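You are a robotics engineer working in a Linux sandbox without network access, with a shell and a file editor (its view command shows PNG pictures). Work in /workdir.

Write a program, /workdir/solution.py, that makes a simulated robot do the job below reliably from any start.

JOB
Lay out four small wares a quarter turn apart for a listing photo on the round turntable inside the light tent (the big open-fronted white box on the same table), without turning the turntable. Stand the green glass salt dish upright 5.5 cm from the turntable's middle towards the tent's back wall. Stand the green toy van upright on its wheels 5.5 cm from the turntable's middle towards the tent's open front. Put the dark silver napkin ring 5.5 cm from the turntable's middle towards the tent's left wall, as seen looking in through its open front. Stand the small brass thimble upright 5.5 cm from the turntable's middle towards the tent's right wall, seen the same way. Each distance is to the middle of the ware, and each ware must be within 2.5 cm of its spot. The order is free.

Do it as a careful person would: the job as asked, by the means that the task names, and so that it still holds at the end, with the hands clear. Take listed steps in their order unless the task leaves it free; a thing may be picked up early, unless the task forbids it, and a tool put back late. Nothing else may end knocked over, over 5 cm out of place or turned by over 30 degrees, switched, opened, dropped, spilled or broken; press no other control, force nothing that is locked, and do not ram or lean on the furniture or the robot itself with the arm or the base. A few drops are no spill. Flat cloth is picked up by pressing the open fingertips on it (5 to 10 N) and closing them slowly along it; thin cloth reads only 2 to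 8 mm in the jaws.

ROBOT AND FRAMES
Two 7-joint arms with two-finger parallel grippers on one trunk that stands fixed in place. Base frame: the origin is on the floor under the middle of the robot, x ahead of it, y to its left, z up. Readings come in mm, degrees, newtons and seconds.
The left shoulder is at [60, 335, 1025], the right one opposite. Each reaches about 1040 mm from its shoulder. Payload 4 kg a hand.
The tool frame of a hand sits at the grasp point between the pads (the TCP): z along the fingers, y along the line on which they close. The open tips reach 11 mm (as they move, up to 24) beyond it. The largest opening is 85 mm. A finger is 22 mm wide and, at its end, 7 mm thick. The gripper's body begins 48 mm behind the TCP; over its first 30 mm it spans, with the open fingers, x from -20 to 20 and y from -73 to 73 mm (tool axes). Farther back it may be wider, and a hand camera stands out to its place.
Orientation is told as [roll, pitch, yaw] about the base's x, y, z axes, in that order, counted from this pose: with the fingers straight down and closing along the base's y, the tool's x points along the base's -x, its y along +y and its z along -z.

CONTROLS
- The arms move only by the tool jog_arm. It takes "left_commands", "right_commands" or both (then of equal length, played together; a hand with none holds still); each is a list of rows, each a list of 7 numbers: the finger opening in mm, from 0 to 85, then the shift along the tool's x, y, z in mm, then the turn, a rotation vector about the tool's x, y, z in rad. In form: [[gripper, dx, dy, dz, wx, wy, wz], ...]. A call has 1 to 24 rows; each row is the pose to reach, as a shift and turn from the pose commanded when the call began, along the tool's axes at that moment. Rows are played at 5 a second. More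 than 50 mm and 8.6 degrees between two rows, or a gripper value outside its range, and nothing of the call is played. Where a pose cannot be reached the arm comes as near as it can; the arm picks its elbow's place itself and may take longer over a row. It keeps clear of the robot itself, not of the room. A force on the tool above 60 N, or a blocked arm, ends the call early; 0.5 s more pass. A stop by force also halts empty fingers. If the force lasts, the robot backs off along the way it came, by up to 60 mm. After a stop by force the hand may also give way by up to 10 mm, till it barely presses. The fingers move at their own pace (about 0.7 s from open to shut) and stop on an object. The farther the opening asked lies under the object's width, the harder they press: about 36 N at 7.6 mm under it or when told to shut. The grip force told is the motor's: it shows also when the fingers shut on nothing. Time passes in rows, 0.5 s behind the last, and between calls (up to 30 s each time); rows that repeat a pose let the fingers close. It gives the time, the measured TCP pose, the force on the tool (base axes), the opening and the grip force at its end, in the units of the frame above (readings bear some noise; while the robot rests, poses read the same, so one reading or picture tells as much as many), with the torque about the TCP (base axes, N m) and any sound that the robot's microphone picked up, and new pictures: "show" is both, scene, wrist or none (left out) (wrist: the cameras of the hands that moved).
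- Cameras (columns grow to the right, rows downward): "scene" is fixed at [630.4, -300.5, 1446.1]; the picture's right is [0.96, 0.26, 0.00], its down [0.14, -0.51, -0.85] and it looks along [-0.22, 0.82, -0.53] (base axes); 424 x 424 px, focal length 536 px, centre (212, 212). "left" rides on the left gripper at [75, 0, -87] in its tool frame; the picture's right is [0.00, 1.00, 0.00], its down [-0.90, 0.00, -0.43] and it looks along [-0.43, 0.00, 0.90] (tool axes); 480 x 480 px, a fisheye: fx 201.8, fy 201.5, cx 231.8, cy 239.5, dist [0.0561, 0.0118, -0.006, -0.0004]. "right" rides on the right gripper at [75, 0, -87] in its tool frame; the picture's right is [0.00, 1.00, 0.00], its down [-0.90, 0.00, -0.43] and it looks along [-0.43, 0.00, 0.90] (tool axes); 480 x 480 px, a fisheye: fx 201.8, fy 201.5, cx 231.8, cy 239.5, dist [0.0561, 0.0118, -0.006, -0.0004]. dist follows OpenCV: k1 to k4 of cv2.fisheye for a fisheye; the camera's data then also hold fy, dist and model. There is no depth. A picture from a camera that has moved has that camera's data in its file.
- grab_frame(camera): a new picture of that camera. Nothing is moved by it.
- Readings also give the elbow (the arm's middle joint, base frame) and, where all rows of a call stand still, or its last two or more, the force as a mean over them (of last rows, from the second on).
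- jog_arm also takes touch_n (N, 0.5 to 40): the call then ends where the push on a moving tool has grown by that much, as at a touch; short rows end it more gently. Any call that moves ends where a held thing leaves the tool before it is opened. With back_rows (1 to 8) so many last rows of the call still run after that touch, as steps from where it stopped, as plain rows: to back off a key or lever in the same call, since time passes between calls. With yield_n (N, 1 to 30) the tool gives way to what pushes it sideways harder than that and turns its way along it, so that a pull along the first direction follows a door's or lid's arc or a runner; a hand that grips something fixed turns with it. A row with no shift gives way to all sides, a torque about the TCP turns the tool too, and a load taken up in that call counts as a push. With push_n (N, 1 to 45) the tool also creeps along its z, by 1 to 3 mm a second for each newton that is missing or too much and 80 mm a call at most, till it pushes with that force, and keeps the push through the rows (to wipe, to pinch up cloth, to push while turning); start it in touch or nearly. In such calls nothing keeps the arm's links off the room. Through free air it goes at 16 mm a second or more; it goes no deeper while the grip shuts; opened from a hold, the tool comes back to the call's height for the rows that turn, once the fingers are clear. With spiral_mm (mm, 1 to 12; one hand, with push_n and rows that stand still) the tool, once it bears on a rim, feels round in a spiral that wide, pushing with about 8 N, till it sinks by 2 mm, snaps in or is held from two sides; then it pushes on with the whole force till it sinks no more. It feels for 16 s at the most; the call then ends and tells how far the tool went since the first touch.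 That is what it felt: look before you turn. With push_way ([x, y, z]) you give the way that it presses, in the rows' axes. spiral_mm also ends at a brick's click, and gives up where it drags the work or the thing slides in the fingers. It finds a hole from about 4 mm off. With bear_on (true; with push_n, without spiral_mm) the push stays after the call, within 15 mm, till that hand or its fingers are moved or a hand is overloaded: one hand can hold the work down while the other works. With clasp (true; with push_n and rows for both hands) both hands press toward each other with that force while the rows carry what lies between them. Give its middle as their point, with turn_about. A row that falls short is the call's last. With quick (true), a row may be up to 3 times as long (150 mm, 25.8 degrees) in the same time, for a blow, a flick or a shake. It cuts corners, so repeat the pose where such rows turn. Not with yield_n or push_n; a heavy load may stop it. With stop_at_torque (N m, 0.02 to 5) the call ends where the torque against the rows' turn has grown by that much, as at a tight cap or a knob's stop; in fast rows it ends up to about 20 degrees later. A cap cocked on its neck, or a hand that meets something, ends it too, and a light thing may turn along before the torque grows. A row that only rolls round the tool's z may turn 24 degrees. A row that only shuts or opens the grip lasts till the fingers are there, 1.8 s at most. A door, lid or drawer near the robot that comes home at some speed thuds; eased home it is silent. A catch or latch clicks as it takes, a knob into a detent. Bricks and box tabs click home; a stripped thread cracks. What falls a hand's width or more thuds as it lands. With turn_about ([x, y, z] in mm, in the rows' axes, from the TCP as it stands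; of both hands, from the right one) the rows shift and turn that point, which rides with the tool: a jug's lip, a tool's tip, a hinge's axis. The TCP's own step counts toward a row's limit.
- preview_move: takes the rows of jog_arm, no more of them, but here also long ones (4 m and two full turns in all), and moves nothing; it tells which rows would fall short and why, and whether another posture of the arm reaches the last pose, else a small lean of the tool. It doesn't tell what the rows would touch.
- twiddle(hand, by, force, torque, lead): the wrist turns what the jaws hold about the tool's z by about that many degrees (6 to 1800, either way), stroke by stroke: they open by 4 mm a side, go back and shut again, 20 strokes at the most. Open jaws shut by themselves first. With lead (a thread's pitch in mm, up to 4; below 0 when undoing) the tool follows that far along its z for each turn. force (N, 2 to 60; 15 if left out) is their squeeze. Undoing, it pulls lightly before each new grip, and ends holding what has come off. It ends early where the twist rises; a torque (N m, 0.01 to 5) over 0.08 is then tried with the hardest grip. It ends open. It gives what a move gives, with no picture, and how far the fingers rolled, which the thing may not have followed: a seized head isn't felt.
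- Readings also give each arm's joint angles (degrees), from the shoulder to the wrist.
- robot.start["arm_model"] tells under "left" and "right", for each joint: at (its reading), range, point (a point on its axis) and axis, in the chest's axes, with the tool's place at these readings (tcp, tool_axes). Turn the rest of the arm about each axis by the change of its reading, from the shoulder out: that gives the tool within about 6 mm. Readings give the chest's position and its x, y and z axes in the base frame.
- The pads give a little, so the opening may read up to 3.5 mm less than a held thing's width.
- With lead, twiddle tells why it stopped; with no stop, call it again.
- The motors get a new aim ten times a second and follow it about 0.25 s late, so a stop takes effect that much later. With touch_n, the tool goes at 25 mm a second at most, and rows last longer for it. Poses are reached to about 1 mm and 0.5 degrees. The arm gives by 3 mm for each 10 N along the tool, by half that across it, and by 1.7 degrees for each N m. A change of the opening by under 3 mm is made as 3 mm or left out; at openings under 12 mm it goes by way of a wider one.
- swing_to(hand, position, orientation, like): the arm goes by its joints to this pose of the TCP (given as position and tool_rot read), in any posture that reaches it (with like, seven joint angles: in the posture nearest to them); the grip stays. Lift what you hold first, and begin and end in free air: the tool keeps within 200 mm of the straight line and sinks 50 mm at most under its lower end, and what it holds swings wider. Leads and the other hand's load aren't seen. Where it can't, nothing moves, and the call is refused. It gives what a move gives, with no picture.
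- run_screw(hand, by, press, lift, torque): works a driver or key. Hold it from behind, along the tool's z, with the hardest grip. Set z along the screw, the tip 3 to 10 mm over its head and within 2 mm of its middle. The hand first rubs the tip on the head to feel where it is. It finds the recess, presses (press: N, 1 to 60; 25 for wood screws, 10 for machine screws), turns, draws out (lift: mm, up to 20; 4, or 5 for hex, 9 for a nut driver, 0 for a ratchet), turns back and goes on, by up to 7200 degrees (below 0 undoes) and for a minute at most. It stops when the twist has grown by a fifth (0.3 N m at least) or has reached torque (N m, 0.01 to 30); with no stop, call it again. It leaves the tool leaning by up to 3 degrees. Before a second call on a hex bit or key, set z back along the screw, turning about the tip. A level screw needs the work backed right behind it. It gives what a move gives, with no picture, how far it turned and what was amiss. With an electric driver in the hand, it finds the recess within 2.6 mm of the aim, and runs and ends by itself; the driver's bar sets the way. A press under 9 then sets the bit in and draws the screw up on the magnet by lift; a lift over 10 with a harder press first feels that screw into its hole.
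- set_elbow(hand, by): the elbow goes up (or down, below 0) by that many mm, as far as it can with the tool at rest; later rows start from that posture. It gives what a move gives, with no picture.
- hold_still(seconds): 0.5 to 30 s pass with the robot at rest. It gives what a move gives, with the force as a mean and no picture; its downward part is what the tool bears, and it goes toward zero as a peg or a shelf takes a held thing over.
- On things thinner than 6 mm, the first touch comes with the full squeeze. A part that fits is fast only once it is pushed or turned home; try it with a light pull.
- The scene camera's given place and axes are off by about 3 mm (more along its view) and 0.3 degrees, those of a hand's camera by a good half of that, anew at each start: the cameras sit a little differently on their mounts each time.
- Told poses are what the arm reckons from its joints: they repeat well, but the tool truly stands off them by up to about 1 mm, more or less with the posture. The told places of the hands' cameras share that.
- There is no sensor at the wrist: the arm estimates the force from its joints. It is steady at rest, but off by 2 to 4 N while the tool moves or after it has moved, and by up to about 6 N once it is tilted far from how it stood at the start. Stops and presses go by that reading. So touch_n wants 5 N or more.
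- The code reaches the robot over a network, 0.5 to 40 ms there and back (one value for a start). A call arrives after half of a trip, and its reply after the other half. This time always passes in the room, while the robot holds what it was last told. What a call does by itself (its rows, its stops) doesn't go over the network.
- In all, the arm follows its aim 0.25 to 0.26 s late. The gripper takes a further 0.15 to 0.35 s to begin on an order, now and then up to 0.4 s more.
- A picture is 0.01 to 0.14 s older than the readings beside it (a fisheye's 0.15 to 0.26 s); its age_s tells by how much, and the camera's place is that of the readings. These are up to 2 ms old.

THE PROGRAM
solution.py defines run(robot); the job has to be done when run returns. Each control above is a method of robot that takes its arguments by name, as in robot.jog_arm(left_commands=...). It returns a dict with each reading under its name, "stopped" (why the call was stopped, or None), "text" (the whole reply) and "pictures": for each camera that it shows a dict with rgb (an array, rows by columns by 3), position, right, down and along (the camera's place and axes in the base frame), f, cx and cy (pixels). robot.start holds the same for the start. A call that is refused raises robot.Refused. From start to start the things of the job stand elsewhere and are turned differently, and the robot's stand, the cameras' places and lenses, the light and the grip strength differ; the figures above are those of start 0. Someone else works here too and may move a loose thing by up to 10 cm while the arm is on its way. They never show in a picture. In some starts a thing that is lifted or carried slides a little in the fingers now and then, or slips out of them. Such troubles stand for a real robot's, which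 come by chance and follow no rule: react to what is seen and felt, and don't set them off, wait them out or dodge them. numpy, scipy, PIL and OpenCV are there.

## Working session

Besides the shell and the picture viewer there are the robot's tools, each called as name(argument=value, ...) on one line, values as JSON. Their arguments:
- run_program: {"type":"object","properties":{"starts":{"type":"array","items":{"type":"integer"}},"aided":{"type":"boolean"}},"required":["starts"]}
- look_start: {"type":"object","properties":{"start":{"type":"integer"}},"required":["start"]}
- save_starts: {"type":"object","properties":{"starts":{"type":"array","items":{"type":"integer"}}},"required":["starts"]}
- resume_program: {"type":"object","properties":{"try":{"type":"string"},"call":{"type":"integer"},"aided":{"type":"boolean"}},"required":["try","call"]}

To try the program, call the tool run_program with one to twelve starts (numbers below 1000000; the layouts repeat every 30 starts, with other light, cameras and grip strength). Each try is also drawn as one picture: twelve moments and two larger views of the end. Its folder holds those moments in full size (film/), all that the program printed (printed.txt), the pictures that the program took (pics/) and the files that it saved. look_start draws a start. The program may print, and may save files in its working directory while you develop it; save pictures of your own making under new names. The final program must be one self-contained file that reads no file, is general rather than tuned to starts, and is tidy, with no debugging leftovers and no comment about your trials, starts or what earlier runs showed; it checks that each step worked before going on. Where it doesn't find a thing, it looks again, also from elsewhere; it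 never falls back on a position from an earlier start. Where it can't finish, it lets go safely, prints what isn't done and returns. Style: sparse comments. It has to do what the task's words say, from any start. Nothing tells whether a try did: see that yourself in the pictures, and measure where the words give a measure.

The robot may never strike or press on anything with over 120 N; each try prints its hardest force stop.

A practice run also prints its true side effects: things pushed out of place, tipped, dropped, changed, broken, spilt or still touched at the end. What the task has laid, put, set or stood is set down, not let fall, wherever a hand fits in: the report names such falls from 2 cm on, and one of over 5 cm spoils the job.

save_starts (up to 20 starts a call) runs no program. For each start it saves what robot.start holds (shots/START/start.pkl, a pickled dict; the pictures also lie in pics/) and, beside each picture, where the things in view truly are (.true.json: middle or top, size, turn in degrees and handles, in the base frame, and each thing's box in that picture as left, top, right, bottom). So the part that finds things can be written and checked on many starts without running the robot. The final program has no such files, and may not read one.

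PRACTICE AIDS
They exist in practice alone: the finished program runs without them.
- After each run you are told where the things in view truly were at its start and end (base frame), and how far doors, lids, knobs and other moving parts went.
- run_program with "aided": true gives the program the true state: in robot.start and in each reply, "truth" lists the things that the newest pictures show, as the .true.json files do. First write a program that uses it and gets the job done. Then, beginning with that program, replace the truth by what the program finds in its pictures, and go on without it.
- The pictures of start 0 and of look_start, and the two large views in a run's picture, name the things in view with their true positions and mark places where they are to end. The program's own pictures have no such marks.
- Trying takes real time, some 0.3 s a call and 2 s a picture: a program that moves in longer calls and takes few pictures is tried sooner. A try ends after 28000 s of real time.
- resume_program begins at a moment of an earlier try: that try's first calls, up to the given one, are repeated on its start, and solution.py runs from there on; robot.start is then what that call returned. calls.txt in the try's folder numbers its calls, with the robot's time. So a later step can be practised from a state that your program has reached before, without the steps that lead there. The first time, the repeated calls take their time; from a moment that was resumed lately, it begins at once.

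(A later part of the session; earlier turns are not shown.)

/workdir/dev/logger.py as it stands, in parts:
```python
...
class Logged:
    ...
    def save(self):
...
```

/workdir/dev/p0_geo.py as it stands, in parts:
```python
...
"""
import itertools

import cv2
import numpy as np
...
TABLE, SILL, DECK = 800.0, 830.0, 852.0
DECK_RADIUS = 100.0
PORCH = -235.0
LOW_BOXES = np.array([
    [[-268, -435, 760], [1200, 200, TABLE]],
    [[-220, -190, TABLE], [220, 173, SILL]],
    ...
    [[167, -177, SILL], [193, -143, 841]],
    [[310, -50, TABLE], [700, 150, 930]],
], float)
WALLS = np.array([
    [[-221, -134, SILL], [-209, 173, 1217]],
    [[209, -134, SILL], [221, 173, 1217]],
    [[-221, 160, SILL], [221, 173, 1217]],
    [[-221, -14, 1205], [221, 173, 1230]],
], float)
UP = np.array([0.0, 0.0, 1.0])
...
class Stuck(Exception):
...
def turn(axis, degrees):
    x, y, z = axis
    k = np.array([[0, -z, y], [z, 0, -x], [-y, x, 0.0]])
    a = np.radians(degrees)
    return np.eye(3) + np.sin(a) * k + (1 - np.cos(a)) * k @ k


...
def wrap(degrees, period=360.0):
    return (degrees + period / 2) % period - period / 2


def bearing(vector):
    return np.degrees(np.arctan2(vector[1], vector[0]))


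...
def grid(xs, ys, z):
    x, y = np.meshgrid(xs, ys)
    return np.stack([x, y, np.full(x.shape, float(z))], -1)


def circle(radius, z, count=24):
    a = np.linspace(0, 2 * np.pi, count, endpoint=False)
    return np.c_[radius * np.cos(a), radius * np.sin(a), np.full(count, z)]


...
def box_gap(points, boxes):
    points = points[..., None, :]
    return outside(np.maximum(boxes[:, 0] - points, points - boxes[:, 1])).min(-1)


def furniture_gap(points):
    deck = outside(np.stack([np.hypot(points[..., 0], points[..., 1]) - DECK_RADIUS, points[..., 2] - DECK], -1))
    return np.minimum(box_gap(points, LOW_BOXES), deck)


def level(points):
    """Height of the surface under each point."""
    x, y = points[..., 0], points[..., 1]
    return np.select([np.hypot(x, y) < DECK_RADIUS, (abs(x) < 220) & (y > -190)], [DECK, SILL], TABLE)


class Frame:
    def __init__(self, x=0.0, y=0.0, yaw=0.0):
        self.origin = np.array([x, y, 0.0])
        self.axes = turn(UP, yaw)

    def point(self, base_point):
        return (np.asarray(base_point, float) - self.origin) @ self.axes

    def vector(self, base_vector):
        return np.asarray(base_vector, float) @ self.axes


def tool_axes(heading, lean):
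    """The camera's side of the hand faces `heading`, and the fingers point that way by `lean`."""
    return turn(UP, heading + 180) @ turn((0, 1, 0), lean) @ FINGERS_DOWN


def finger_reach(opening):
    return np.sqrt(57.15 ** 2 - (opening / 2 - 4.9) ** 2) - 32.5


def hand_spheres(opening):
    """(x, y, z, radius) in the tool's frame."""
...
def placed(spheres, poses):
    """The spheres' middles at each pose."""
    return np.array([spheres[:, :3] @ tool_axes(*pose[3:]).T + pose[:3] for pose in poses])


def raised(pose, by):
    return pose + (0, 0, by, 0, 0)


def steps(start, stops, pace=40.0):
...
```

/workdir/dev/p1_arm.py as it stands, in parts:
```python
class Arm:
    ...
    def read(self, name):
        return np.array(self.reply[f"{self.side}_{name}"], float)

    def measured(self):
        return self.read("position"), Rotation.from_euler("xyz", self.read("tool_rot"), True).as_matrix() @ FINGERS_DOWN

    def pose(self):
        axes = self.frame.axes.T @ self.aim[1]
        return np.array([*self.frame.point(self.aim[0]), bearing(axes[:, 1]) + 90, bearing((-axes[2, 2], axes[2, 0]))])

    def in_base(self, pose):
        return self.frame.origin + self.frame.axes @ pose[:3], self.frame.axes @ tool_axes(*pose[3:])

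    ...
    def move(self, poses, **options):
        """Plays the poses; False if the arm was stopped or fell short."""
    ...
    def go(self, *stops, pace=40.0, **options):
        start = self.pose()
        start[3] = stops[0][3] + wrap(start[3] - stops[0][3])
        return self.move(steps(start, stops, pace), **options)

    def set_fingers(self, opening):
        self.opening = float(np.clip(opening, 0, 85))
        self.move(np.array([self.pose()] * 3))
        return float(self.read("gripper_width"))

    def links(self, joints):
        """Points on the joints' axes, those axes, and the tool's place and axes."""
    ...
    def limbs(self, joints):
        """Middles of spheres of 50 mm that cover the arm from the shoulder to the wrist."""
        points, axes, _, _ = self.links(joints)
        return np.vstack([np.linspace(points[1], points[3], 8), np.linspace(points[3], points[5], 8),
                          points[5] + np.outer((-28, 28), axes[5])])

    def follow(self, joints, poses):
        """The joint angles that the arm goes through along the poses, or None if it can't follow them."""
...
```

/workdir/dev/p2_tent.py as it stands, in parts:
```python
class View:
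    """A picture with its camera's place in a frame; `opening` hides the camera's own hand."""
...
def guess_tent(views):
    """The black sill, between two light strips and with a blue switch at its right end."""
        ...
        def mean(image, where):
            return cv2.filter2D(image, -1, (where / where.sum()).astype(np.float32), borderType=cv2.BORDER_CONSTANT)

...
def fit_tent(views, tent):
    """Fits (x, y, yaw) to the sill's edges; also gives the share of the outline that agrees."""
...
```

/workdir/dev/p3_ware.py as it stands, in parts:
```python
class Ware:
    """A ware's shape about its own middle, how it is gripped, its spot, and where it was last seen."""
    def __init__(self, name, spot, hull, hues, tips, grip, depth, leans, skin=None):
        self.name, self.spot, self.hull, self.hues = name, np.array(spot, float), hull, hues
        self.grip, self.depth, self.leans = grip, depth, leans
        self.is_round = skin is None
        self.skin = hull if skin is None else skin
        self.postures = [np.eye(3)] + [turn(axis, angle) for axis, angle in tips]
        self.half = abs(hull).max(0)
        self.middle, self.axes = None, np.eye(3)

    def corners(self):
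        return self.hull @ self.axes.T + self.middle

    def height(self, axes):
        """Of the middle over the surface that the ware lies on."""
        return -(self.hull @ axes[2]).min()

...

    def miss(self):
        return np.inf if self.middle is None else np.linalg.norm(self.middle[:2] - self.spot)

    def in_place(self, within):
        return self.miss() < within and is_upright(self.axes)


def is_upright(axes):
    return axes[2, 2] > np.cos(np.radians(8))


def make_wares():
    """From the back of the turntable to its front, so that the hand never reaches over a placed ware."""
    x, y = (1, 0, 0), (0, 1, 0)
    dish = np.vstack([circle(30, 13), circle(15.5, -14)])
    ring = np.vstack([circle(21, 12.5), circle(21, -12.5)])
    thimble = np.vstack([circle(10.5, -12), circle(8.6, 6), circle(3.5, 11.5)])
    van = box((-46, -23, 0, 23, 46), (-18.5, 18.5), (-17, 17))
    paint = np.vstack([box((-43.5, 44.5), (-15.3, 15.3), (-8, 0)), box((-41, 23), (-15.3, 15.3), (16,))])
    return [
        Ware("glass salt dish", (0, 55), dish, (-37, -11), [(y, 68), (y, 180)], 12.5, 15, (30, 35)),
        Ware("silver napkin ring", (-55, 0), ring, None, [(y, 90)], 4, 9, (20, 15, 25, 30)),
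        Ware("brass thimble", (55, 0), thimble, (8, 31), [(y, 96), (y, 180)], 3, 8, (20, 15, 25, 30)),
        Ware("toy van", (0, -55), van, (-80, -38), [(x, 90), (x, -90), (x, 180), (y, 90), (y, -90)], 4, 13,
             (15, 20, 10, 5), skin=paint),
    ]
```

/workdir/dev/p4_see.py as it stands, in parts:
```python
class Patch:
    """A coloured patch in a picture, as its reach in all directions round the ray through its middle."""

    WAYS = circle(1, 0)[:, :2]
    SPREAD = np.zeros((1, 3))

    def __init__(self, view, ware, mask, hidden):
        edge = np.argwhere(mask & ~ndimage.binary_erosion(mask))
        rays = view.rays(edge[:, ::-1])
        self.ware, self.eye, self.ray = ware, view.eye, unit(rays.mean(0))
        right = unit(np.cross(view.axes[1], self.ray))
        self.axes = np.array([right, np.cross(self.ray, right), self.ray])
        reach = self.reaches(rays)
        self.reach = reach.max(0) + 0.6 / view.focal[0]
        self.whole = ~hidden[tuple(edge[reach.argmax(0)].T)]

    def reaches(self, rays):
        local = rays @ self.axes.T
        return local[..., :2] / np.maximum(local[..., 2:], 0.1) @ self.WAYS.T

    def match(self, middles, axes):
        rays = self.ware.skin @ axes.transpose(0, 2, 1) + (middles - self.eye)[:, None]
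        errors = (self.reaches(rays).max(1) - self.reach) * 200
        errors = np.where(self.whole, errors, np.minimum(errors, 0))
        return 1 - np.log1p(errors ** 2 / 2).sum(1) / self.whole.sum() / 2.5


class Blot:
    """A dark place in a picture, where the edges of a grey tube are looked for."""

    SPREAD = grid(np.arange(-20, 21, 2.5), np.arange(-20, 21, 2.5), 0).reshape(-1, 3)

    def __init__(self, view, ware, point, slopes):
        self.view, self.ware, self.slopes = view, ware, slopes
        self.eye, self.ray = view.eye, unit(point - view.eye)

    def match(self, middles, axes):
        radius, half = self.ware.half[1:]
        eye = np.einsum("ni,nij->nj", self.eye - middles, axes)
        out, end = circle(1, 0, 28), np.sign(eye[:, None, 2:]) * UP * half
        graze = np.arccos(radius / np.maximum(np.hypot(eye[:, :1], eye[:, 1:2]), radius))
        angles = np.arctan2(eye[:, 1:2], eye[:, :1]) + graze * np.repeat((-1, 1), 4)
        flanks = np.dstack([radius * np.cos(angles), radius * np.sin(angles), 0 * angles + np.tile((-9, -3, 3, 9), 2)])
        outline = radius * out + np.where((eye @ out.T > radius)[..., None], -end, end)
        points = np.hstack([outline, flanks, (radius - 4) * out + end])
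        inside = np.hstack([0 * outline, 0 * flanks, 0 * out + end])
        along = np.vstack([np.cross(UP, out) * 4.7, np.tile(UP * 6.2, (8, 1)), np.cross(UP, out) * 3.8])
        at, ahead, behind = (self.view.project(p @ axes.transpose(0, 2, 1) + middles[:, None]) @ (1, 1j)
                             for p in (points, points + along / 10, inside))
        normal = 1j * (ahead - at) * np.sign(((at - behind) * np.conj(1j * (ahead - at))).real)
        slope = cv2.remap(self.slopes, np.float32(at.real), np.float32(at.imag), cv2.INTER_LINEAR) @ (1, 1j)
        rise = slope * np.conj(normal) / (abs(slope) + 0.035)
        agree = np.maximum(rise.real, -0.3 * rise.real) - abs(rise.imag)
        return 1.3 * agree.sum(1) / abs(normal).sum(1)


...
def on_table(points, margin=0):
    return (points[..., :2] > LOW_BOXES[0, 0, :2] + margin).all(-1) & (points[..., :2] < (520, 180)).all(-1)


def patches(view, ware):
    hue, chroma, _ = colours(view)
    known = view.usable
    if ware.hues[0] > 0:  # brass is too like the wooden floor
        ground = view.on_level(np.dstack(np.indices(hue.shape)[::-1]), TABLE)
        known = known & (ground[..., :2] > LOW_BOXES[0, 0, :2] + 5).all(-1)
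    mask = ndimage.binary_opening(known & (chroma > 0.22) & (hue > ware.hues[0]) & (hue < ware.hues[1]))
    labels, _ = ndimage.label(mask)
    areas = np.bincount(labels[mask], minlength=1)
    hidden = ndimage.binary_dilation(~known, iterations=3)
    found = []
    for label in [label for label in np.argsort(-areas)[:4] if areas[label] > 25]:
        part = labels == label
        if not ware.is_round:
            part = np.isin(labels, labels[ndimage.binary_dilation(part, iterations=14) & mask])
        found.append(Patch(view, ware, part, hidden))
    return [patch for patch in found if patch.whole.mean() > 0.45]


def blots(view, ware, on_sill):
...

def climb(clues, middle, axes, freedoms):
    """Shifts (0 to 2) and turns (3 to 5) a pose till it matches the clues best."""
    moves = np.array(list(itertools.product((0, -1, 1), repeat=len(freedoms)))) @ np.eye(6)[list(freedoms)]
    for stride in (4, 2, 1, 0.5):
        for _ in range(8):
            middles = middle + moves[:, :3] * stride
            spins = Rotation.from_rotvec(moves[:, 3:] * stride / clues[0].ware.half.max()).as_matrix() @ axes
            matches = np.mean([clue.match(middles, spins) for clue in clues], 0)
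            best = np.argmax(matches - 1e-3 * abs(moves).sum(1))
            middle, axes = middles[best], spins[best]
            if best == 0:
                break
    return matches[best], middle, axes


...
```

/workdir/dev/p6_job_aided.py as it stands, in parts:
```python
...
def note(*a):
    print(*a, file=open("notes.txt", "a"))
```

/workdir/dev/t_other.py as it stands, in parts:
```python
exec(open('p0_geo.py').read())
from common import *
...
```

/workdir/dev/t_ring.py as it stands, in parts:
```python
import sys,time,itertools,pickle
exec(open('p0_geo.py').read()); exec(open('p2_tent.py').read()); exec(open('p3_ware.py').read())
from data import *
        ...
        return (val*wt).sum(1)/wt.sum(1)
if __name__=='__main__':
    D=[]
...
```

View /workdir/dev/m.png

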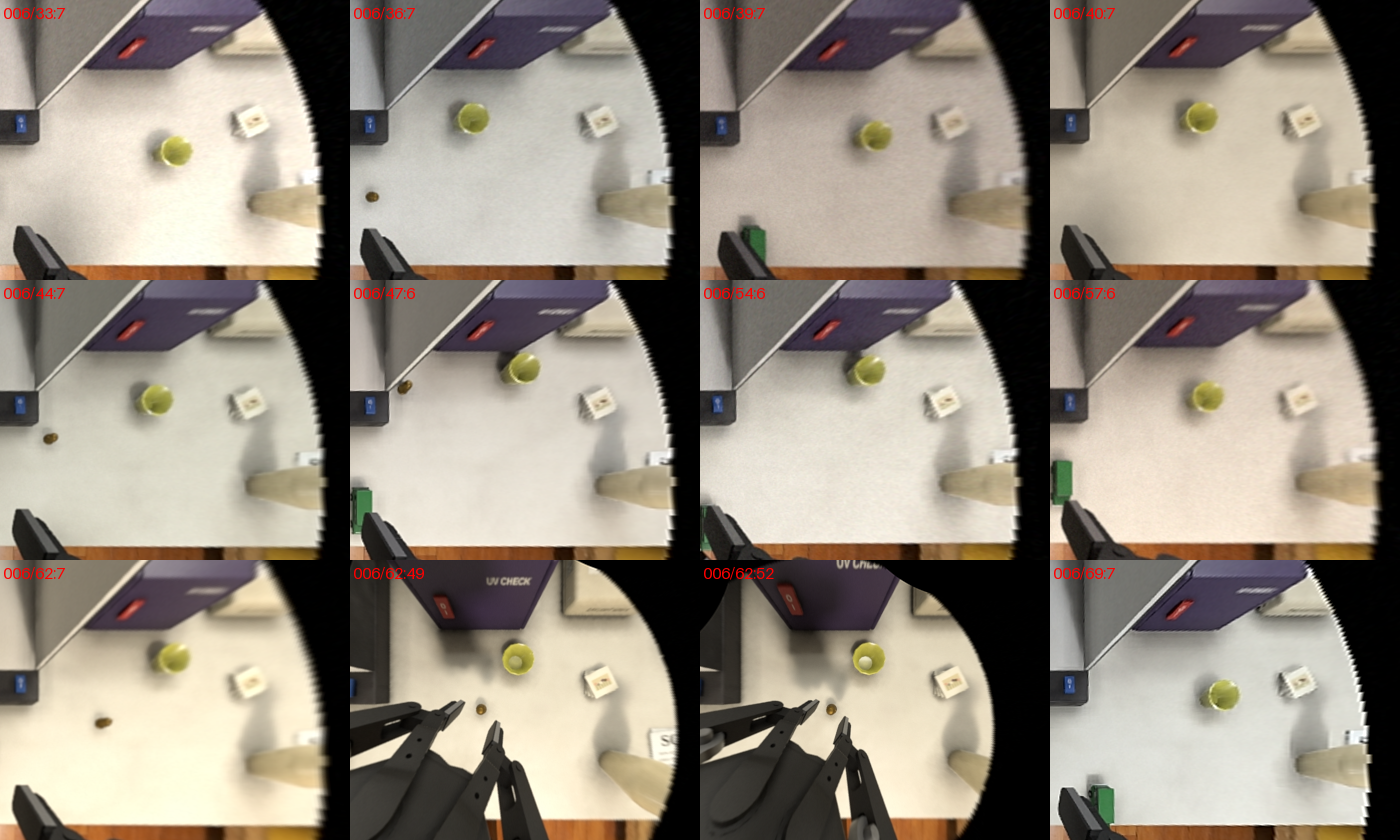

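```bash
cd /workdir/dev; python - <<'E'
s=open('p4_see.py').read()
s=s[:s.index('def climb(')]
s=s.replace('''    SPREAD = np.zeros((1, 3))
''','''    SPREAD = np.zeros((1, 3))
    ENOUGH, BEYOND_DOUBT = 0.5, 1.0
''').replace('''reshape(-1, 3)

    def __init__(self, view, ware, point''','''reshape(-1, 3)
    ENOUGH, BEYOND_DOUBT = 0.4, 0.52

    def __init__(self, view, ware, point''')
s=s.replace("patch.whole.mean() > 0.45","patch.whole.mean() > 0.62")
s+='''def off_ray(clue, point):
    return np.linalg.norm(np.cross(point - clue.eye, clue.ray))


def guesses(clue, posture):
    """For each surface that the clue's ray may meet, the pose on it that matches best."""
    ware = clue.ware
    any_turn = ware.is_round and abs(posture[2, 2]) > 0.99
    turns = np.array([turn(UP, angle) @ posture for angle in range(0, 360, 360 if any_turn else 20)])
    for floor in (TABLE, SILL, DECK):
        middle = clue.eye + clue.ray * (floor + ware.height(posture) - clue.eye[2]) / min(clue.ray[2], -0.01)
        if on_table(middle, -15) and floor in level(middle + circle(ware.half.max(), 0, 8)):
            middles, spins = np.repeat(middle + clue.SPREAD, len(turns), 0), np.tile(turns, (len(clue.SPREAD), 1, 1))
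            matches = clue.match(middles, spins)
            yield matches.max(), middles[matches.argmax()], spins[matches.argmax()]
            if not any_turn:
                yield matches.max(), middles[matches.argmax()], turn(UP, 180) @ spins[matches.argmax()]


def climb(clues, middle, axes, turns):
    """Slides a pose on its surface, and turns it about the named axes, till it matches the clues best."""
    ware = clues[0].ware
    floor = middle[2] - ware.height(axes)
    freedoms = np.eye(6)[[0, 1] + [3 + "xyz".index(name) for name in turns]]
    moves = np.array(list(itertools.product((0, -1, 1), repeat=len(freedoms)))) @ freedoms
    for stride in (4, 2, 1, 0.5):
        for _ in range(8):
            middles = middle + moves[:, :3] * stride
            spins = Rotation.from_rotvec(moves[:, 3:] * stride / ware.half.max()).as_matrix() @ axes
            middles[:, 2] = floor + ware.height(spins)
            matches = np.mean([clue.match(middles, spins) for clue in clues], 0)
            best = np.argmax(matches - 1e-3 * abs(moves).sum(1))
            middle, axes = middles[best], spins[best]
            if best == 0:
                break
    return matches[best], middle, axes


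def fits(ware, seen, posture, leaning):
    """(match, middle, axes) of the poses like `posture` that the clues in each of the views suggest."""
    starts = [guess for clues in seen[:2] for clue in clues for guess in guesses(clue, posture)]
    for _, middle, axes in sorted(starts, key=lambda guess: -guess[0])[:6]:
        clues = [min(clues, key=lambda clue: off_ray(clue, middle)) for clues in seen]
        clues = [clue for clue in clues if off_ray(clue, middle) < 45]
        if not clues or leaning and np.ptp(level(middle + circle(ware.half.max() + 8, 0))) == 0:
            continue
        turns = "xyz" if leaning else "" if ware.is_round and abs(posture[2, 2]) > 0.99 else "z"
        match, middle, axes = climb(clues, middle, axes, turns)
        if -7 < furniture_gap(ware.hull @ axes.T + middle).min() < 3:
            yield match - 0.04 * leaning - 0.1 * (len(seen) - len(clues)), middle, axes


def locate(ware, views, any_posture=False, near=None):
    """The ware's middle and axes as these views show them, or None."""
    seen = [patches(view, ware) if ware.hues else blots(view, ware, any_posture or near is not None) for view in views]
    seen = [[clue for clue in clues if near is None or off_ray(clue, near) < 50] for clues in seen]
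    seen = [clues for clues in seen if clues]
    if not seen:
        return None
    found = [(match + 0.02, *pose) for match, *pose in fits(ware, seen, ware.postures[0], False)]
    if any_posture and max([0] + [fit[0] for fit in found]) < seen[0][0].BEYOND_DOUBT:
        found += [fit for posture in ware.postures[1:] for fit in fits(ware, seen, posture, False)]
        if len(seen) > 1:
            slanted = ware.postures + [turn((0, 1, 0), angle) for angle in (30, -30)]
            found += [fit for posture in slanted for fit in fits(ware, seen, posture, True)]
    match, *pose = max(found, key=lambda fit: fit[0], default=(0,))
    note("   locate", ware.name, len(seen), [(round(float(m), 2), p.round().tolist(), round(bearing((a[2, 2], np.hypot(*a[2, :2]))))) for m, p, a in sorted(found, key=lambda f: -f[0])[:6:2]])
    return pose if match > seen[0][0].ENOUGH else None
'''
open('p4_see.py','w').write(s)

s=open('p3_ware.py').read()
s=s.replace("return -(self.hull @ axes[2]).min()","return -(axes[..., 2, :] @ self.hull.T).min(-1)")
s=s.replace('''        self.middle, self.axes = None, np.eye(3)
''','''        self.middle, self.axes = None, np.eye(3)
        self.in_doubt, self.laid = False, False
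        self.failed_grips, self.turns_left = [], 14
''')
s=s.replace('''    def miss(self):
        return np.inf if self.middle is None else np.linalg.norm(self.middle[:2] - self.spot)

    def in_place(self, within):
        return self.miss() < within and is_upright(self.axes)
''','''    def width(self, way):
        return np.ptp(self.corners() @ way)

    def is_done(self):
        return (self.laid and not self.in_doubt and self.middle is not None and is_upright(self.axes)
                and np.linalg.norm(self.middle[:2] - self.spot) < 12)
''')
s=s.replace("    dish = np.vstack([circle(30, 13), circle(15.5, -14)])\n","").replace("(0, 55), dish,","(0, 55), DISH,")
s=s.replace("def make_wares():","DISH = np.vstack([circle(30, 13), circle(15.5, -14)])\n\n\ndef make_wares():")
s=s.replace('"glass salt dish"','"green glass salt dish"')
open('p3_ware.py','w').write(s)

s=open('p0_geo.py').read()
s=s.replace("    [[310, -50, TABLE], [700, 150, 930]],\n","    [[310, -50, TABLE], [700, 150, 930]],\n    [[600, -435, TABLE], [900, 150, 930]],\n")
s=s.replace('''class Frame:
    def __init__(self, x=0.0, y=0.0, yaw=0.0):
        self.origin''','''class Frame:
    def __init__(self, x=0.0, y=0.0, yaw=0.0):
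        self.place(x, y, yaw)

    def place(self, x, y, yaw):
        self.origin''')
s=s.replace("import itertools\n","import itertools\nfrom collections import namedtuple\n")
open('p0_geo.py','w').write(s)
E
cat > p5_plan.py <<'E'


Transfer = namedtuple("Transfer", "opening width take put middle axes")


class Planner:
    def __init__(self, arm, things):
        self.arm, self.things = arm, things
        self.other_arm = np.zeros((1, 3))

    def others(self, but):
        return [thing for thing in self.things if thing is not but and thing.middle is not None]

    def low_gap(self, spheres, poses, but=None):
        points = placed(spheres, poses)
        gaps = [furniture_gap(points)] + [thing.gap(points) for thing in self.others(but)]
        return (np.min(gaps, 0) - spheres[:, 3]).min(1)

    def tall_gap(self, points, radii):
        other_arm = np.linalg.norm(points[..., None, :] - self.other_arm, axis=-1).min(-1) - 90
        return (np.minimum(box_gap(points, WALLS), other_arm) - radii).min()

    def side_gap(self, opening, pose, ware):
        """Room for the hand as it comes down to `pose`, leaving out the ware and what that stands on."""
        spheres = hand_spheres(opening)
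        points, radii = placed(spheres, [raised(pose, z) for z in (0, 8, 16, 30, 50, 80)]), spheres[:, 3]
        low, floor = furniture_gap(points) - radii, points[..., 2] - radii - level(points)
        low = np.where((radii < 5) & (low > floor - 0.01) & (floor > 1), np.inf, low)
        others = [(thing.gap(points) - radii).min() for thing in self.others(ware)]
        return min(low.min(), self.tall_gap(points, radii) - 4, *others)

    def track(self, joints, poses, spheres):
        """The arm's joint angles after the poses, or None if it can't get by."""
        if self.tall_gap(placed(spheres, poses), spheres[:, 3]) < 5:
            return None
        track = self.arm.follow(joints, poses)
        if track is None or self.tall_gap(np.array([self.arm.limbs(joints) for joints in track]), 50) < 10:
            return None
        return track[-1]

    def over_things(self, poses, spheres, held):
        """The poses, raised where the hand or its load would pass too near a low thing."""
        poses, near = poses.copy(), np.arange(len(poses))
        for _ in range(100):
            near = near[self.low_gap(spheres, poses[near], held) < (10 if held else 22)]
            if not len(near):
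                way = np.r_[0, np.cumsum(np.linalg.norm(np.diff(poses[:, :2], axis=0), axis=1) + 3)]
                heights = ndimage.maximum_filter1d(poses[:, 2], 3)
                poses[:, 2] = (heights - 0.8 * abs(way - way[:, None])).max(1)
                return poses
            poses[near, 2] += 2
        return None

    def ways(self, start, goal, spheres, held=None):
        """Runs of poses from start to goal, in and out of the tent by its front."""
        pace = 20.0 if held else 40.0
        swing = wrap(goal[3] - start[3])
        for change in [swing] + [swing - 360 * np.sign(swing)] * int(abs(swing) > 40):
            end = np.array([*goal[:3], start[3] + change, goal[4]])
            first, last = (np.array([pose[0], min(pose[1], PORCH), *pose[2:]]) for pose in (start, end))
            hub = [np.array([40, -330, max(start[2], end[2]), *pose[3:]]) for pose in (start, end)]
            vias = [[first, last], [first, np.r_[last[:3], first[3:]], last], [first, np.r_[first[:3], last[3:]], last],
                    [first, *hub, last]]
            if np.linalg.norm(end[:2] - start[:2]) < 130 or min(start[1], end[1]) > PORCH and abs(start[0] - end[0]) < 200:
                vias.insert(0, [])
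            for via in vias:
                poses = self.over_things(np.vstack([start, steps(start, via + [end], pace)]), spheres, held)
                if poses is not None:
                    yield steps(start, list(poses), pace + 5)

    def route(self, joints, start, goal, spheres, held=None):
        """The first way that the arm can follow and its joint angles at the end, or None."""
        for poses in self.ways(start, goal, spheres, held):
            after = self.track(joints, poses, spheres)
            if after is not None:
                return poses, after
        return None

    def reach_cost(self, pose):
        reach = np.linalg.norm(pose[:3] - 310 * tool_axes(*pose[3:])[:, 2] - self.arm.shoulder())
        return np.inf if not 262 < reach < 722 else max(340 - reach, reach - 680, 0) / 4

    def holds(self, ware):
        """(cost, heading, lean when taking, lean when setting down); a tipped ware is turned towards upright."""
        top = ware.axes[:, 2]
        if not ware.is_round:
            headings = [bearing(side) + turned for side in ware.axes.T[1:] if abs(side[2]) < 0.72 for turned in (90, -90)]
        else:
            headings = range(0, 360, 15) if abs(top[2]) > 0.99 else bearing(top) + np.arange(0, 360, 90)
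        for heading in headings:
            if is_upright(ware.axes):
                yield from ((2 * rank, heading, lean, lean) for rank, lean in enumerate(ware.leans))
                continue
            x, y, z = top @ turn(UP, heading + 180)
            swings = [(90, 0)]
            if abs(y) < 0.4 and z > -0.2:
                swings.append((0, bearing((z, -x))))
            elif abs(y) < 0.4 or not ware.is_round:
                swings += [(30, 90), (30, -90)]
            for (cost, swing), lean in itertools.product(swings, range(-45, 56, 5)):
                if -47 < lean + swing < 57:
                    yield cost + abs(lean + swing / 2 - (5 if abs(swing) > 45 else 20)) / 3, heading, lean, lean + swing

    def grips(self, ware):
        """(cost, opening, width, pose to take the ware at, lean to set it down with), the best first."""
        here, options = self.arm.pose(), []
        for cost, heading, lean, put_lean in self.holds(ware):
            axes, depth = tool_axes(heading, lean), ware.depth
            for angle in (lean, put_lean):
                lies = tool_axes(heading, angle) @ axes.T @ ware.axes
                room = ware.height(lies) + ware.grip * lies[2, 2] - 2.5 - 11 * abs(np.sin(np.radians(angle)))
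                depth = min(depth, room / np.cos(np.radians(angle)))
            width = ware.width(axes[:, 1])
            point = ware.middle + ware.grip * ware.axes[:, 2] + (depth - finger_reach(width)) * axes[:, 2]
            take = np.array([*point, heading, lean])
            cost += self.reach_cost(take) + abs(wrap(heading - (90 if lean >= 0 else 270))) / 15
            cost += sum(12 for failed in ware.failed_grips if np.linalg.norm(wrap(failed - take[3:])) < 25)
            if np.linalg.norm(here[:2] - take[:2]) < 40:
                cost += min(4, np.linalg.norm(wrap(here[3:] - take[3:])) / 2)
            if np.isfinite(cost):
                openings = np.minimum(width + np.array((24, 16, 11)), 85)
                gaps = np.array([self.side_gap(opening, take, ware) for opening in openings])
                crowding = np.where(gaps > 1.5, 2 * np.maximum(12 - gaps, 0) + (0, 4, 8), np.inf)
                if np.isfinite(crowding.min()):
                    options.append((cost + crowding.min(), openings[crowding.argmin()], width, take, put_lean))
        return sorted(options, key=lambda option: option[0])

    def clear_spots(self, ware, away):
        """Free places on the table before the tent, the nearest first."""
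        spots = grid(np.arange(-120, 201, 40), (-330, -300), TABLE + 15).reshape(-1, 3)
        room = np.min([np.full(len(spots), 95.0)] + [thing.gap(spots) for thing in self.others(ware)], 0)
        distance = np.linalg.norm(spots[:, :2] - ware.middle[:2], axis=1)
        return spots[np.argsort(abs(distance - away) - 6 * room)[:2], :2]

    def transfers(self, ware, aside, opening, width, take, lean):
        """Ways to set down a ware taken at `take`: on its spot if it is upright, else on the table."""
        spots, headings = [ware.spot], (90, 70, 110)
        if aside or not is_upright(ware.axes):
            spots, headings = self.clear_spots(ware, 150 * aside), (take[3], 90 if lean >= 0 else 270)
            if lean == take[4] and not aside:
                headings = take[3] - bearing(ware.axes[:, 2]) + np.array((-90, -130, -50))
        options = []
        for rank, (spot, heading) in enumerate(itertools.product(spots, headings)):
            spin = tool_axes(heading, lean) @ tool_axes(*take[3:]).T
            axes = spin @ ware.axes
            middle = np.array([*spot, level(spot) + ware.height(axes)])
            put = np.array([*(middle + spin @ (take[:3] - ware.middle)), heading, lean])
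            corners = ware.hull @ axes.T + middle
            gap = min([self.side_gap(min(width + 14, 85), put, ware)] + [t.gap(corners).min() for t in self.others(ware)])
            cost = 4 * rank + 2 * max(8 - gap, 0) + self.reach_cost(put)
            if gap > 1.5 and np.isfinite(cost):
                options.append((cost, Transfer(opening, width, take, put, middle, axes)))
        return [transfer for _, transfer in sorted(options, key=lambda option: option[0])]

    def carry(self, joints, ware, transfer):
        load = (ware.corners() - transfer.take[:3]) @ tool_axes(*transfer.take[3:])
        spheres = np.vstack([hand_spheres(transfer.width), np.c_[load, np.zeros(len(load))]])
        return self.route(joints, transfer.take, transfer.put, spheres, ware)

    def plan(self, ware, aside=False):
        """A transfer that the arm can do from where it is, or None."""
        for _, opening, width, take, lean in self.grips(ware)[:40]:
            transfers, spheres = self.transfers(ware, aside, opening, width, take, lean), hand_spheres(opening)
            there = transfers and self.route(self.arm.joints(), self.arm.pose(), raised(take, HOVER), spheres)
            joints = self.track(there[1], steps(raised(take, HOVER), [take]), spheres) if there else None
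            for transfer in transfers[:3] if joints is not None else []:
                carry = self.carry(joints, ware, transfer)
                if carry and self.track(carry[1], [transfer.put, raised(transfer.put, HOVER)], spheres) is not None:
                    return transfer
        return None
E
python - <<'E'
s=open('/workdir/dev/p0_geo.py').read()
s=s.replace("PORCH = -235.0\n","PORCH = -235.0\nHOVER = 65.0\n")
open('/workdir/dev/p0_geo.py','w').write(s)
s=open('/workdir/dev/p1_arm.py').read()
s=s.replace('''    def measured(self):''','''    def joints(self):
        return self.read("joint angles")

    def shoulder(self):
        return self.frame.point(self.reply["chest position"] + self.model["point"][1])

    def measured(self):''')
open('/workdir/dev/p1_arm.py','w').write(s)
E
cat t_plan.py; python -c "
from common import *
s,T=load(0); print(s['arm_model']['left']); print(type(s['chest position']))"
```

```text
from common import *
import time,sys
exec(open('/workdir/solution.py').read())
for i in range(30):
    s,T=load(i); tt=T['photo turntable top']; F=Frame(*tt['top'][:2],tt['yaw'])
    class Rb: start=s
    side='left' if tt['top'][1]>0 else 'right'
    arm=Arm(Rb,side,F); W=make_wares(); P=Planner(arm,W)
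    for w in W: w.middle=F.point(T[w.name]['centre']); w.middle[2]=800+w.half[2]; w.axes=turn(UP,T[w.name]['yaw']-tt['yaw'])
    t=time.time()
    goal=np.array((50,-370,1020,90,20.))
    r=P.route(arm.read('joint angles'),arm.pose(),goal,hand_spheres(85))
    if r is None: print(i,'no overview'); continue
    arm.aim=arm.in_base(goal); arm.reply=dict(s); arm.reply[side+'_joint angles']=r[1]
    o=f'{i} {len(r[0])}'
    for w in W:
        p=P.plan(w,w.spot)
        o+=f' {w.name[-4:]} '+('NONE' if p is None else f'{p[0]:.0f}/{p[1][3]:.0f}/{p[1][4]:.0f}/{p[2][3]:.0f}')
        w.middle=np.array([*w.spot,852+w.half[2]])
    print(o,round(time.time()-t,1))
{'at': [-1.62, 9.07, 25.14, 84.72, -3.85, 87.11, -153.37], 'range': [[-175.0, 175.0], [-126.0, 126.0], [-175.0, 175.0], [2.0, 145.0], [-175.0, 175.0], [-117.0, 117.0], [-175.0, 175.0]], 'point': [[60.0, 330.0, -128.4], [59.8, 335.4, 0.0], [92.8, 342.7, 207.7], [128.8, 337.9, 415.1], [317.6, 425.7, 404.0], [412.2, 473.1, 398.6], [412.2, 472.9, 231.1]], 'axis': [[0.0, 0.0, -1.0], [-0.0283, 0.9996, 0.0], [0.1576, 0.0045, 0.9875], [-0.445, 0.893, 0.067], [0.8923, 0.4485, -0.0511], [-0.4491, 0.8935, 0.0], [-0.0006, -0.0003, -1.0]], 'slides': [False, False, False, False, False, False, False], 'tcp': [412.1, 472.8, 89.1], 'tool_axes': [[-1.0, -0.0009, 0.0006], [-0.0009, 1.0, -0.0003], [-0.0006, -0.0003, -1.0]]}
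<class 'list'>
```

```bash
cd /workdir/dev; cat > p6_job.py <<'E'


HUB = (50, -400, 1020, 90, 15)
SEARCH_POSES = [(50, -440, 1030, 90, 12), (320, -330, 990, 90, 20), (-130, -370, 990, 90, 15), (0, -120, 1000, 90, 25),
                (100, -370, 960, 90, 10), (-90, -20, 980, 90, 25), (90, -20, 980, 90, 25)]
CHECK_POSES = [(0, -70, 945, 90, 25), (-80, -120, 940, 90, 25), (80, -120, 940, 90, 25)]


class Job:
    def __init__(self, robot):
        self.robot = robot
        self.wares = make_wares()
        self.yellow_dish = Ware("yellow dish", (0, 0), DISH, (-9, 7), [], 0, 0, ())
        self.frame = Frame()
        self.arms = {side: Arm(robot, side, self.frame) for side in ("left", "right")}
        self.arm = self.planner = None
        self.holding = False

    def find_tent(self):
        """From the first pictures, or from higher up if they don't show it."""
        pictures = list(self.robot.start["pictures"].values())
        for _ in range(3):
            views = [View(picture, Frame(), 85) for picture in pictures]
            tent, agreement = fit_tent(views, guess_tent(views))
            note("tent", tent.round(1), agreement)
            if agreement > 0.2:
                return tent
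            for arm in self.arms.values():
                arm.go(arm.pose() + (-40, 0, 50, 0, 0))
            pictures += [self.picture(camera) for camera in ("left", "right", "scene")]
        raise Stuck("the light tent was not found")

    def get_ready(self):
        tent = self.find_tent()
        self.frame.place(*tent)
        self.arm, idle = (self.arms[side] for side in (("left", "right") if tent[1] > 0 else ("right", "left")))
        if idle.pose()[0] > -200:
            idle.go(idle.pose() + (*self.frame.vector((-42, -280 * np.sign(tent[1]), 0)), 0, 0))
        self.planner = Planner(self.arm, self.wares + [self.yellow_dish], idle)
        for pose in SEARCH_POSES[:3]:
            if self.travel(pose):
                picture = self.picture(self.arm.side)
                tent, agreement = fit_tent([View(picture, Frame(), 85)], tent)
                note("tent", tent.round(1), agreement)
                if agreement > 0.6:
                    self.frame.place(*tent)
                    return View(picture, self.frame, 85)
        raise Stuck("the light tent was not seen clearly")

    def picture(self, camera):
        self.robot.hold_still(seconds=0.5)
        return self.robot.grab_frame(camera=camera)["pictures"][camera]

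    def look(self):
        return View(self.picture(self.arm.side), self.frame, min(self.arm.read("gripper_width"), 85))

    def travel(self, goal, opening=85):
        spheres = np.vstack([hand_spheres(opening), hand_spheres(self.arm.opening)])
        way = self.planner.route(self.arm.joints(), self.arm.pose(), np.array(goal, float), spheres)
        if way is None:
            note("  no way to", goal)
            return False
        self.arm.opening = opening
        return self.arm.move(way[0])

    def go_home(self):
        """Out in front of the tent, with the elbow up again."""
        if not self.travel(HUB):
            spheres = hand_spheres(self.arm.opening)
            ways = self.planner.ways(self.arm.pose(), np.array(HUB, float), spheres)
            if not any(self.arm.move(way) for way in ways if self.planner.tall_gap(placed(spheres, way), spheres[:, 3]) > 0):
                raise Stuck("the arm can't get back in front of the tent")
        self.arm.raise_elbow()

    def survey(self, view):
        for thing in self.planner.things:
            thing.settle(locate(thing, [view]))

    def search(self, ware):
        for pose in SEARCH_POSES:
            if self.travel(pose) and ware.settle(locate(ware, [self.look()], any_posture=True)):
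                ware.in_doubt = True
                return
        ware.turns_left -= 6

    def study(self, ware):
        """Looks from three sides to tell how the ware lies."""
        views, foot = [], np.array([*ware.middle[:2], level(ware.middle)])
        attitudes = [(90, 25), (90, 5), (45, 20), (135, 20), (270, 20)]
        offsets = [(-45, 0, 70), (-90, 100, 60), (-90, -100, 60), (-150, 0, 60), (-45, 50, 110), (-45, -50, 110)]
        for (heading, lean), offset in itertools.product(attitudes, offsets):
            pose = np.array([*(foot + turn(UP, heading) @ offset), heading, lean])
            if len(views) < 3 and np.isfinite(self.planner.reach_cost(pose)) and self.travel(pose):
                views.append(self.look())
        ware.settle(locate(ware, views, any_posture=True, near=ware.middle))

    def stays_put(self, ware, slack):
        """Looks at an upright ware again and notes where it is now."""
        middle, axes, view = ware.middle, ware.axes, self.look()
        if not ware.settle(locate(ware, [view], near=middle) or locate(ware, [view])):
            ware.middle, ware.axes, ware.in_doubt = middle, axes, True
            return False
        turned = 0 if ware.is_round else abs(wrap(bearing(axes[:, 0]) - bearing(ware.axes[:, 0]), 180))
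        note("  shift", (ware.middle - middle).round(1), round(turned, 1))
        return np.linalg.norm(ware.middle - middle) < slack and turned < 2 * slack

    def approach(self, ware, transfer, aside):
        """Comes down over the ware in stages; gives the transfer as it then stands, or None."""
        if not self.travel(raised(transfer.take, HOVER), transfer.opening):
            ware.failed_grips.append(transfer.take[3:])
            return None
        if not is_upright(ware.axes):
            return transfer
        if not (self.stays_put(ware, 8) and self.arm.go(raised(transfer.take, 30)) and self.stays_put(ware, 3)):
            return None
        newer = self.planner.plan(ware, aside)
        if newer is None or np.linalg.norm(wrap(newer.take[3:] - transfer.take[3:])) > 12:
            ware.failed_grips.append(transfer.take[3:])
            return None
        return newer

    def holds(self, transfer):
        return -8 < self.arm.read("gripper_width") - transfer.width < 5 and self.arm.read("grip_force") > 5

    def take(self, ware, transfer):
        arm = self.arm
        arm.opening = transfer.opening
        arm.go(raised(transfer.take, 28))
        arm.go(transfer.take, pace=5, touch_n=8)
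        if np.linalg.norm(arm.pose()[:3] - transfer.take[:3]) < 3:
            pose = is_upright(ware.axes) and locate(ware, [self.look()])
            note("  at grip", pose and (pose[0] - ware.middle).round(1))
            if not pose or np.linalg.norm(pose[0][:2] - ware.middle[:2]) < 6:
                ware.laid = False
                arm.set_fingers(transfer.width - 12)
                note("  grip", arm.read("gripper_width"), arm.read("grip_force"), arm.joints())
                self.holding = self.holds(transfer)
        if not self.holding:
            note("  NO GRIP", arm.reply["stopped"])
            ware.failed_grips.append(transfer.take[3:])
            self.release(transfer.opening)
        return self.holding

    def lower(self, pose, slack):
        """Down till the load touches; a touch high up is tried again, as it may be a false one."""
        arm = self.arm
        for _ in range(2):
            if arm.go(pose, pace=2, touch_n=6):
                return
            note("  touch", (arm.pose() - pose).round(1), arm.read("contact_force"), arm.reply["stopped"])
            if arm.pose()[2] < pose[2] + slack:
                break
        arm.go(raised(arm.pose(), 1.5))

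    def release(self, opening):
        self.arm.set_fingers(opening)
        self.holding = False
        self.arm.go(raised(self.arm.pose(), HOVER), pace=20)

    def let_go(self):
        """Sets down what the hand holds right where it is."""
        pose = self.arm.pose()
        self.lower(raised(pose, TABLE + 15 - pose[2]), np.inf)
        self.release(self.arm.opening + 26)

    def bring(self, ware, transfer, aside):
        note(ware.name, "aside" * aside, ware.middle.round(), transfer.opening, transfer.take.round(), transfer.put.round())
        arm, transfer = self.arm, self.approach(ware, transfer, aside)
        if transfer is None:
            return
        ware.in_doubt = True
        if not self.take(ware, transfer):
            return
        way = self.planner.carry(arm.joints(), ware, transfer)
        if way is None:
            note("  NO CARRY")
            ware.failed_grips.append(transfer.take[3:])
            self.release(transfer.opening)
            return
        upright = is_upright(ware.axes)
        arrived = arm.move(way[0])
        if arrived and self.holds(transfer):
            self.lower(raised(transfer.put, 0 if upright else -5), 5 if upright else 12)
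        if not self.holds(transfer):
            note("  SLIP", arm.pose().round(), arm.read("gripper_width"), arm.reply["stopped"])
            self.after_slip(ware, transfer)
        elif not arrived:
            note("  NOT ARRIVED", arm.reply["text"])
            self.let_go()
            ware.middle = arm.pose()[:3]
        else:
            self.release(transfer.width + 14)
            ware.settle((transfer.middle, transfer.axes))
            ware.laid, ware.in_doubt, ware.failed_grips = True, not upright, []
            if upright:
                self.stays_put(ware, 8)

    def after_slip(self, ware, transfer):
        """Gets clear, lets the ware come to rest, and looks for it and for what it may have hit."""
        below = self.arm.pose()[:3] + 15 * tool_axes(*self.arm.pose()[3:])[:, 2]
        ware.middle, ware.axes = np.array([*below[:2], level(below) + 12]), np.eye(3)
        self.release(transfer.width + 14)
        self.robot.hold_still(seconds=2)
        ware.settle(locate(ware, [self.look()], any_posture=True) or (ware.middle, ware.axes))
        for thing in self.wares:
            if thing.middle is not None and np.linalg.norm(thing.middle[:2] - below[:2]) < 60:
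                thing.in_doubt = True
        ware.in_doubt = True

    def advance(self, pending):
        """One step of the work on the first ware that allows it."""
        for ware in pending:
            if ware.middle is None or ware.in_doubt:
                ware.turns_left -= 0.5
                note("search" if ware.middle is None else "study", ware.name)
                return self.search(ware) if ware.middle is None else self.study(ware)
        for ware in pending:
            transfer = self.planner.plan(ware)
            if transfer is None:
                note("HOME", ware.name)
                self.go_home()
                transfer = self.planner.plan(ware)
            if transfer is not None:
                ware.turns_left -= 1
                return self.bring(ware, transfer, False)
        blocked = pending[0]
        blocked.turns_left -= 4
        for ware in sorted(self.planner.others(self.yellow_dish), key=lambda w: min(
                np.linalg.norm(w.middle[:2] - point) for point in (blocked.middle[:2], blocked.spot))):
            transfer = self.planner.plan(ware, aside=True)
            if transfer is not None:
                return self.bring(ware, transfer, True)

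    def check(self):
        views = [self.look() for pose in CHECK_POSES if self.travel(pose)]
        for ware in self.wares:
            if ware.is_done():
                pose = locate(ware, views, any_posture=True, near=ware.middle)
                ware.in_doubt = not (pose and ware.settle(pose) and ware.is_done())

    def pending(self):
        return [ware for ware in self.wares if not ware.is_done() and ware.turns_left > 0]

    def do(self):
        self.survey(self.get_ready())
        while self.pending():
            self.advance(self.pending())
            if not self.pending():
                self.check()

    def finish(self):
        if self.holding:
            self.let_go()
        if self.planner is not None and not self.travel(HUB):
            self.go_home()


def run(robot):
    job = Job(robot)
    for part in (job.do, job.finish):
        try:
            part()
        except (Stuck, robot.Refused) as trouble:
            print(f"Stopped: {trouble}")
    left = [ware.name for ware in job.wares if not ware.is_done()]
    print(f"Not done: {', '.join(left)}" if left else "All four wares are on their spots.")
E
python - <<'E'
s=open('/workdir/dev/p3_ware.py').read()
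s=s.replace('''    def corners(self):''','''    def settle(self, pose):
        """Notes the pose that the ware was seen in, or that it wasn't seen."""
        self.middle, self.axes = pose or (None, np.eye(3))
        self.in_doubt = False
        return pose is not None

    def corners(self):''')
open('/workdir/dev/p3_ware.py','w').write(s)
s=open('/workdir/dev/p5_plan.py').read()
s=s.replace('''    def __init__(self, arm, things):
        self.arm, self.things = arm, things
        self.other_arm = np.zeros((1, 3))
''','''    def __init__(self, arm, things, idle):
        self.arm, self.things = arm, things
        points, _, tool, _ = idle.links(idle.joints())
        self.other_arm = np.vstack([idle.limbs(idle.joints()), np.linspace(points[5], tool, 6)])
''')
open('/workdir/dev/p5_plan.py','w').write(s)
s=open('/workdir/dev/p1_arm.py').read()
s=s.replace('''        return float(self.read("gripper_width"))
''','''
    def raise_elbow(self):
        self.reply = self.robot.set_elbow(hand=self.side, by=200)
''')
open('/workdir/dev/p1_arm.py','w').write(s)
E
cat > devtail.py <<'E'


_run = run
def note(*a):
    print(f"{_L[0].n():3d}" if _L else "", *a, file=open("notes.txt", "a"))
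_L = []
Logged.n = lambda self: len(self.log) - 1
def run(robot):
    robot = Logged(robot); _L[:] = [robot]
    try:
        _run(robot)
    finally:
        robot.save()
E
cat > build.sh <<'E'
cd /workdir/dev
cat p0_geo.py p1_arm.py p2_tent.py p3_ware.py p4_see.py p5_plan.py p6_job.py logger.py devtail.py $1 > ../solution.py
python -c "import ast;ast.parse(open('../solution.py').read())"
E
sh build.sh
cat > t_plan.py <<'E'
from common import *
import time,sys
exec(open('/workdir/solution.py').read())
def setup(i):
    s,T=load(i); tt=T['photo turntable top']; F=Frame(*tt['top'][:2],tt['yaw'])
    class Rb: start=s
    side='left' if tt['top'][1]>0 else 'right'
    arm=Arm(Rb,side,F); idle=Arm(Rb,'left' if side=='right' else 'right',F); W=make_wares()
    if idle.pose()[0]>-200:
        g=idle.pose()+(*F.vector((-42,-280*np.sign(tt['top'][1]),0)),0,0)
        idle.reply=dict(s); idle.reply[idle.side+'_joint angles']=idle.follow(idle.joints(),steps(idle.pose(),[g]))[-1]
    P=Planner(arm,W,idle)
    for w in W:
        t=T[w.name.replace('green ','')]
        w.middle=F.point(t['centre']); w.middle[2]=800+w.half[2]; w.axes=turn(UP,t['yaw']-tt['yaw'])
    goal=np.array(SEARCH_POSES[0],float)
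    r=P.route(arm.joints(),arm.pose(),goal,hand_spheres(85))
    if r is None: print(i,'no overview'); return
    arm.aim=arm.in_base(goal); arm.reply=dict(s); arm.reply[side+'_joint angles']=r[1]
    return arm,W,P
if __name__=='__main__':
  for i in range(30):
    t=time.time(); arm,W,P=setup(i)
    o=f'{i} {arm.side[0]} '+''.join('.' if P.route(arm.joints(),arm.pose(),np.array(g,float),hand_spheres(85)) else 'X' for g in [HUB]+SEARCH_POSES+CHECK_POSES)
    for w in W:
        p=P.plan(w)
        o+=f' {w.name[-4:]} '+('NONE' if p is None else f'{p.opening:.0f}/{p.take[3]:.0f}/{p.take[4]:.0f}/{p.put[3]:.0f}')
        w.middle=np.array([*w.spot,852+w.half[2]])
    print(o,round(time.time()-t,1))
E
python t_plan.py
```

```text
0 l ........... dish 84/165/30/90 ring 66/105/20/90 mble 45/135/20/90  van 61/90/15/90 1.0
1 l ........... dish 84/30/30/90 ring 66/90/20/90 mble 45/90/20/90  van 61/90/15/90 1.3
2 l ........... dish 84/165/30/90 ring 66/135/20/90 mble 45/90/20/90  van 61/90/15/90 0.8
3 l ........... dish 84/150/30/90 ring 66/150/20/90 mble 45/90/20/90  van 61/90/15/90 1.3
4 l ........... dish 84/180/30/90 ring 66/135/20/90 mble 45/90/20/90  van 61/90/15/90 1.2
5 l ........... dish 84/150/30/90 ring 66/150/20/90 mble 45/90/20/90  van 61/90/15/90 1.3
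6 l ........... dish 84/120/30/90 ring 66/135/20/90 mble 45/90/20/90  van 61/90/15/90 1.4
7 l ........... dish 84/195/30/90 ring 66/90/20/90 mble 45/90/20/90  van 61/90/15/90 1.2
8 l ........... dish 84/135/30/90 ring 66/135/20/90 mble 45/90/20/90  van 61/90/15/90 1.0
9 l ........... dish 84/150/30/90 ring 66/105/20/90 mble 45/90/20/90  van 61/90/15/90 1.4
10 l ........... dish 84/195/30/90 ring 66/150/20/90 mble 45/90/20/90  van 61/90/15/90 1.2
11 l ........... dish 84/165/30/90 ring 66/90/20/90 mble 45/90/20/90  van 61/90/15/90 1.2
12 l ........... dish 84/165/30/90 ring 66/90/20/90 mble 45/90/20/90  van 61/90/15/90 1.2
13 l ........... dish 84/135/30/90 ring 66/135/20/90 mble 45/90/20/90  van 61/90/15/90 1.4
14 l ........... dish 84/165/30/90 ring 66/105/20/90 mble 45/90/20/90  van 61/90/15/90 1.3
15 l ........... dish 84/165/30/90 ring 66/90/20/90 mble 45/165/20/90  van 61/90/15/90 1.4
16 l ........... dish 84/165/30/90 ring 66/135/20/90 mble 45/90/20/90  van 61/90/15/90 1.3
17 r ........... dish 84/90/30/90 ring 66/90/20/90 mble 45/135/30/90  van 61/90/15/90 1.3
18 l ........... dish 84/180/30/90 ring 66/135/20/90 mble 45/90/20/90  van 61/90/15/90 1.0
19 l ........... dish 84/180/30/90 ring 66/120/20/90 mble 45/90/20/90  van 61/90/15/90 2.5
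20 l ........... dish 84/150/30/90 ring 66/90/20/90 mble 45/90/20/90  van 61/90/15/90 1.2
21 l ........... dish 84/180/30/90 ring 66/135/20/90 mble 45/90/20/90  van 61/90/15/90 1.1
22 l ........... dish 84/15/30/90 ring 66/90/20/90 mble 45/75/20/90  van 61/90/15/90 1.4
23 l ........... dish 84/150/30/90 ring 66/90/20/90 mble 45/90/20/90  van 61/90/15/90 1.2
24 r ........... dish 84/90/30/90 ring 66/30/20/90 mble 45/60/20/90  van 61/-90/15/90 1.5
25 l ........... dish 84/180/30/90 ring 66/120/20/90 mble 45/90/20/90  van 61/90/15/90 1.3
26 l ........... dish 84/165/30/90 ring 66/120/20/90 mble 45/90/20/90  van 61/90/15/90 2.6
27 r ........... dish 84/75/30/90 ring 66/90/20/90 mble 45/90/20/90  van 61/90/15/90 1.4
28 l ........... dish 84/165/30/90 ring 66/120/20/90 mble 45/120/20/90  van 61/90/15/90 1.3
29 r ........... dish 84/90/30/90 ring 66/45/20/90 mble 45/195/20/90  van 61/90/10/90 1.3
```

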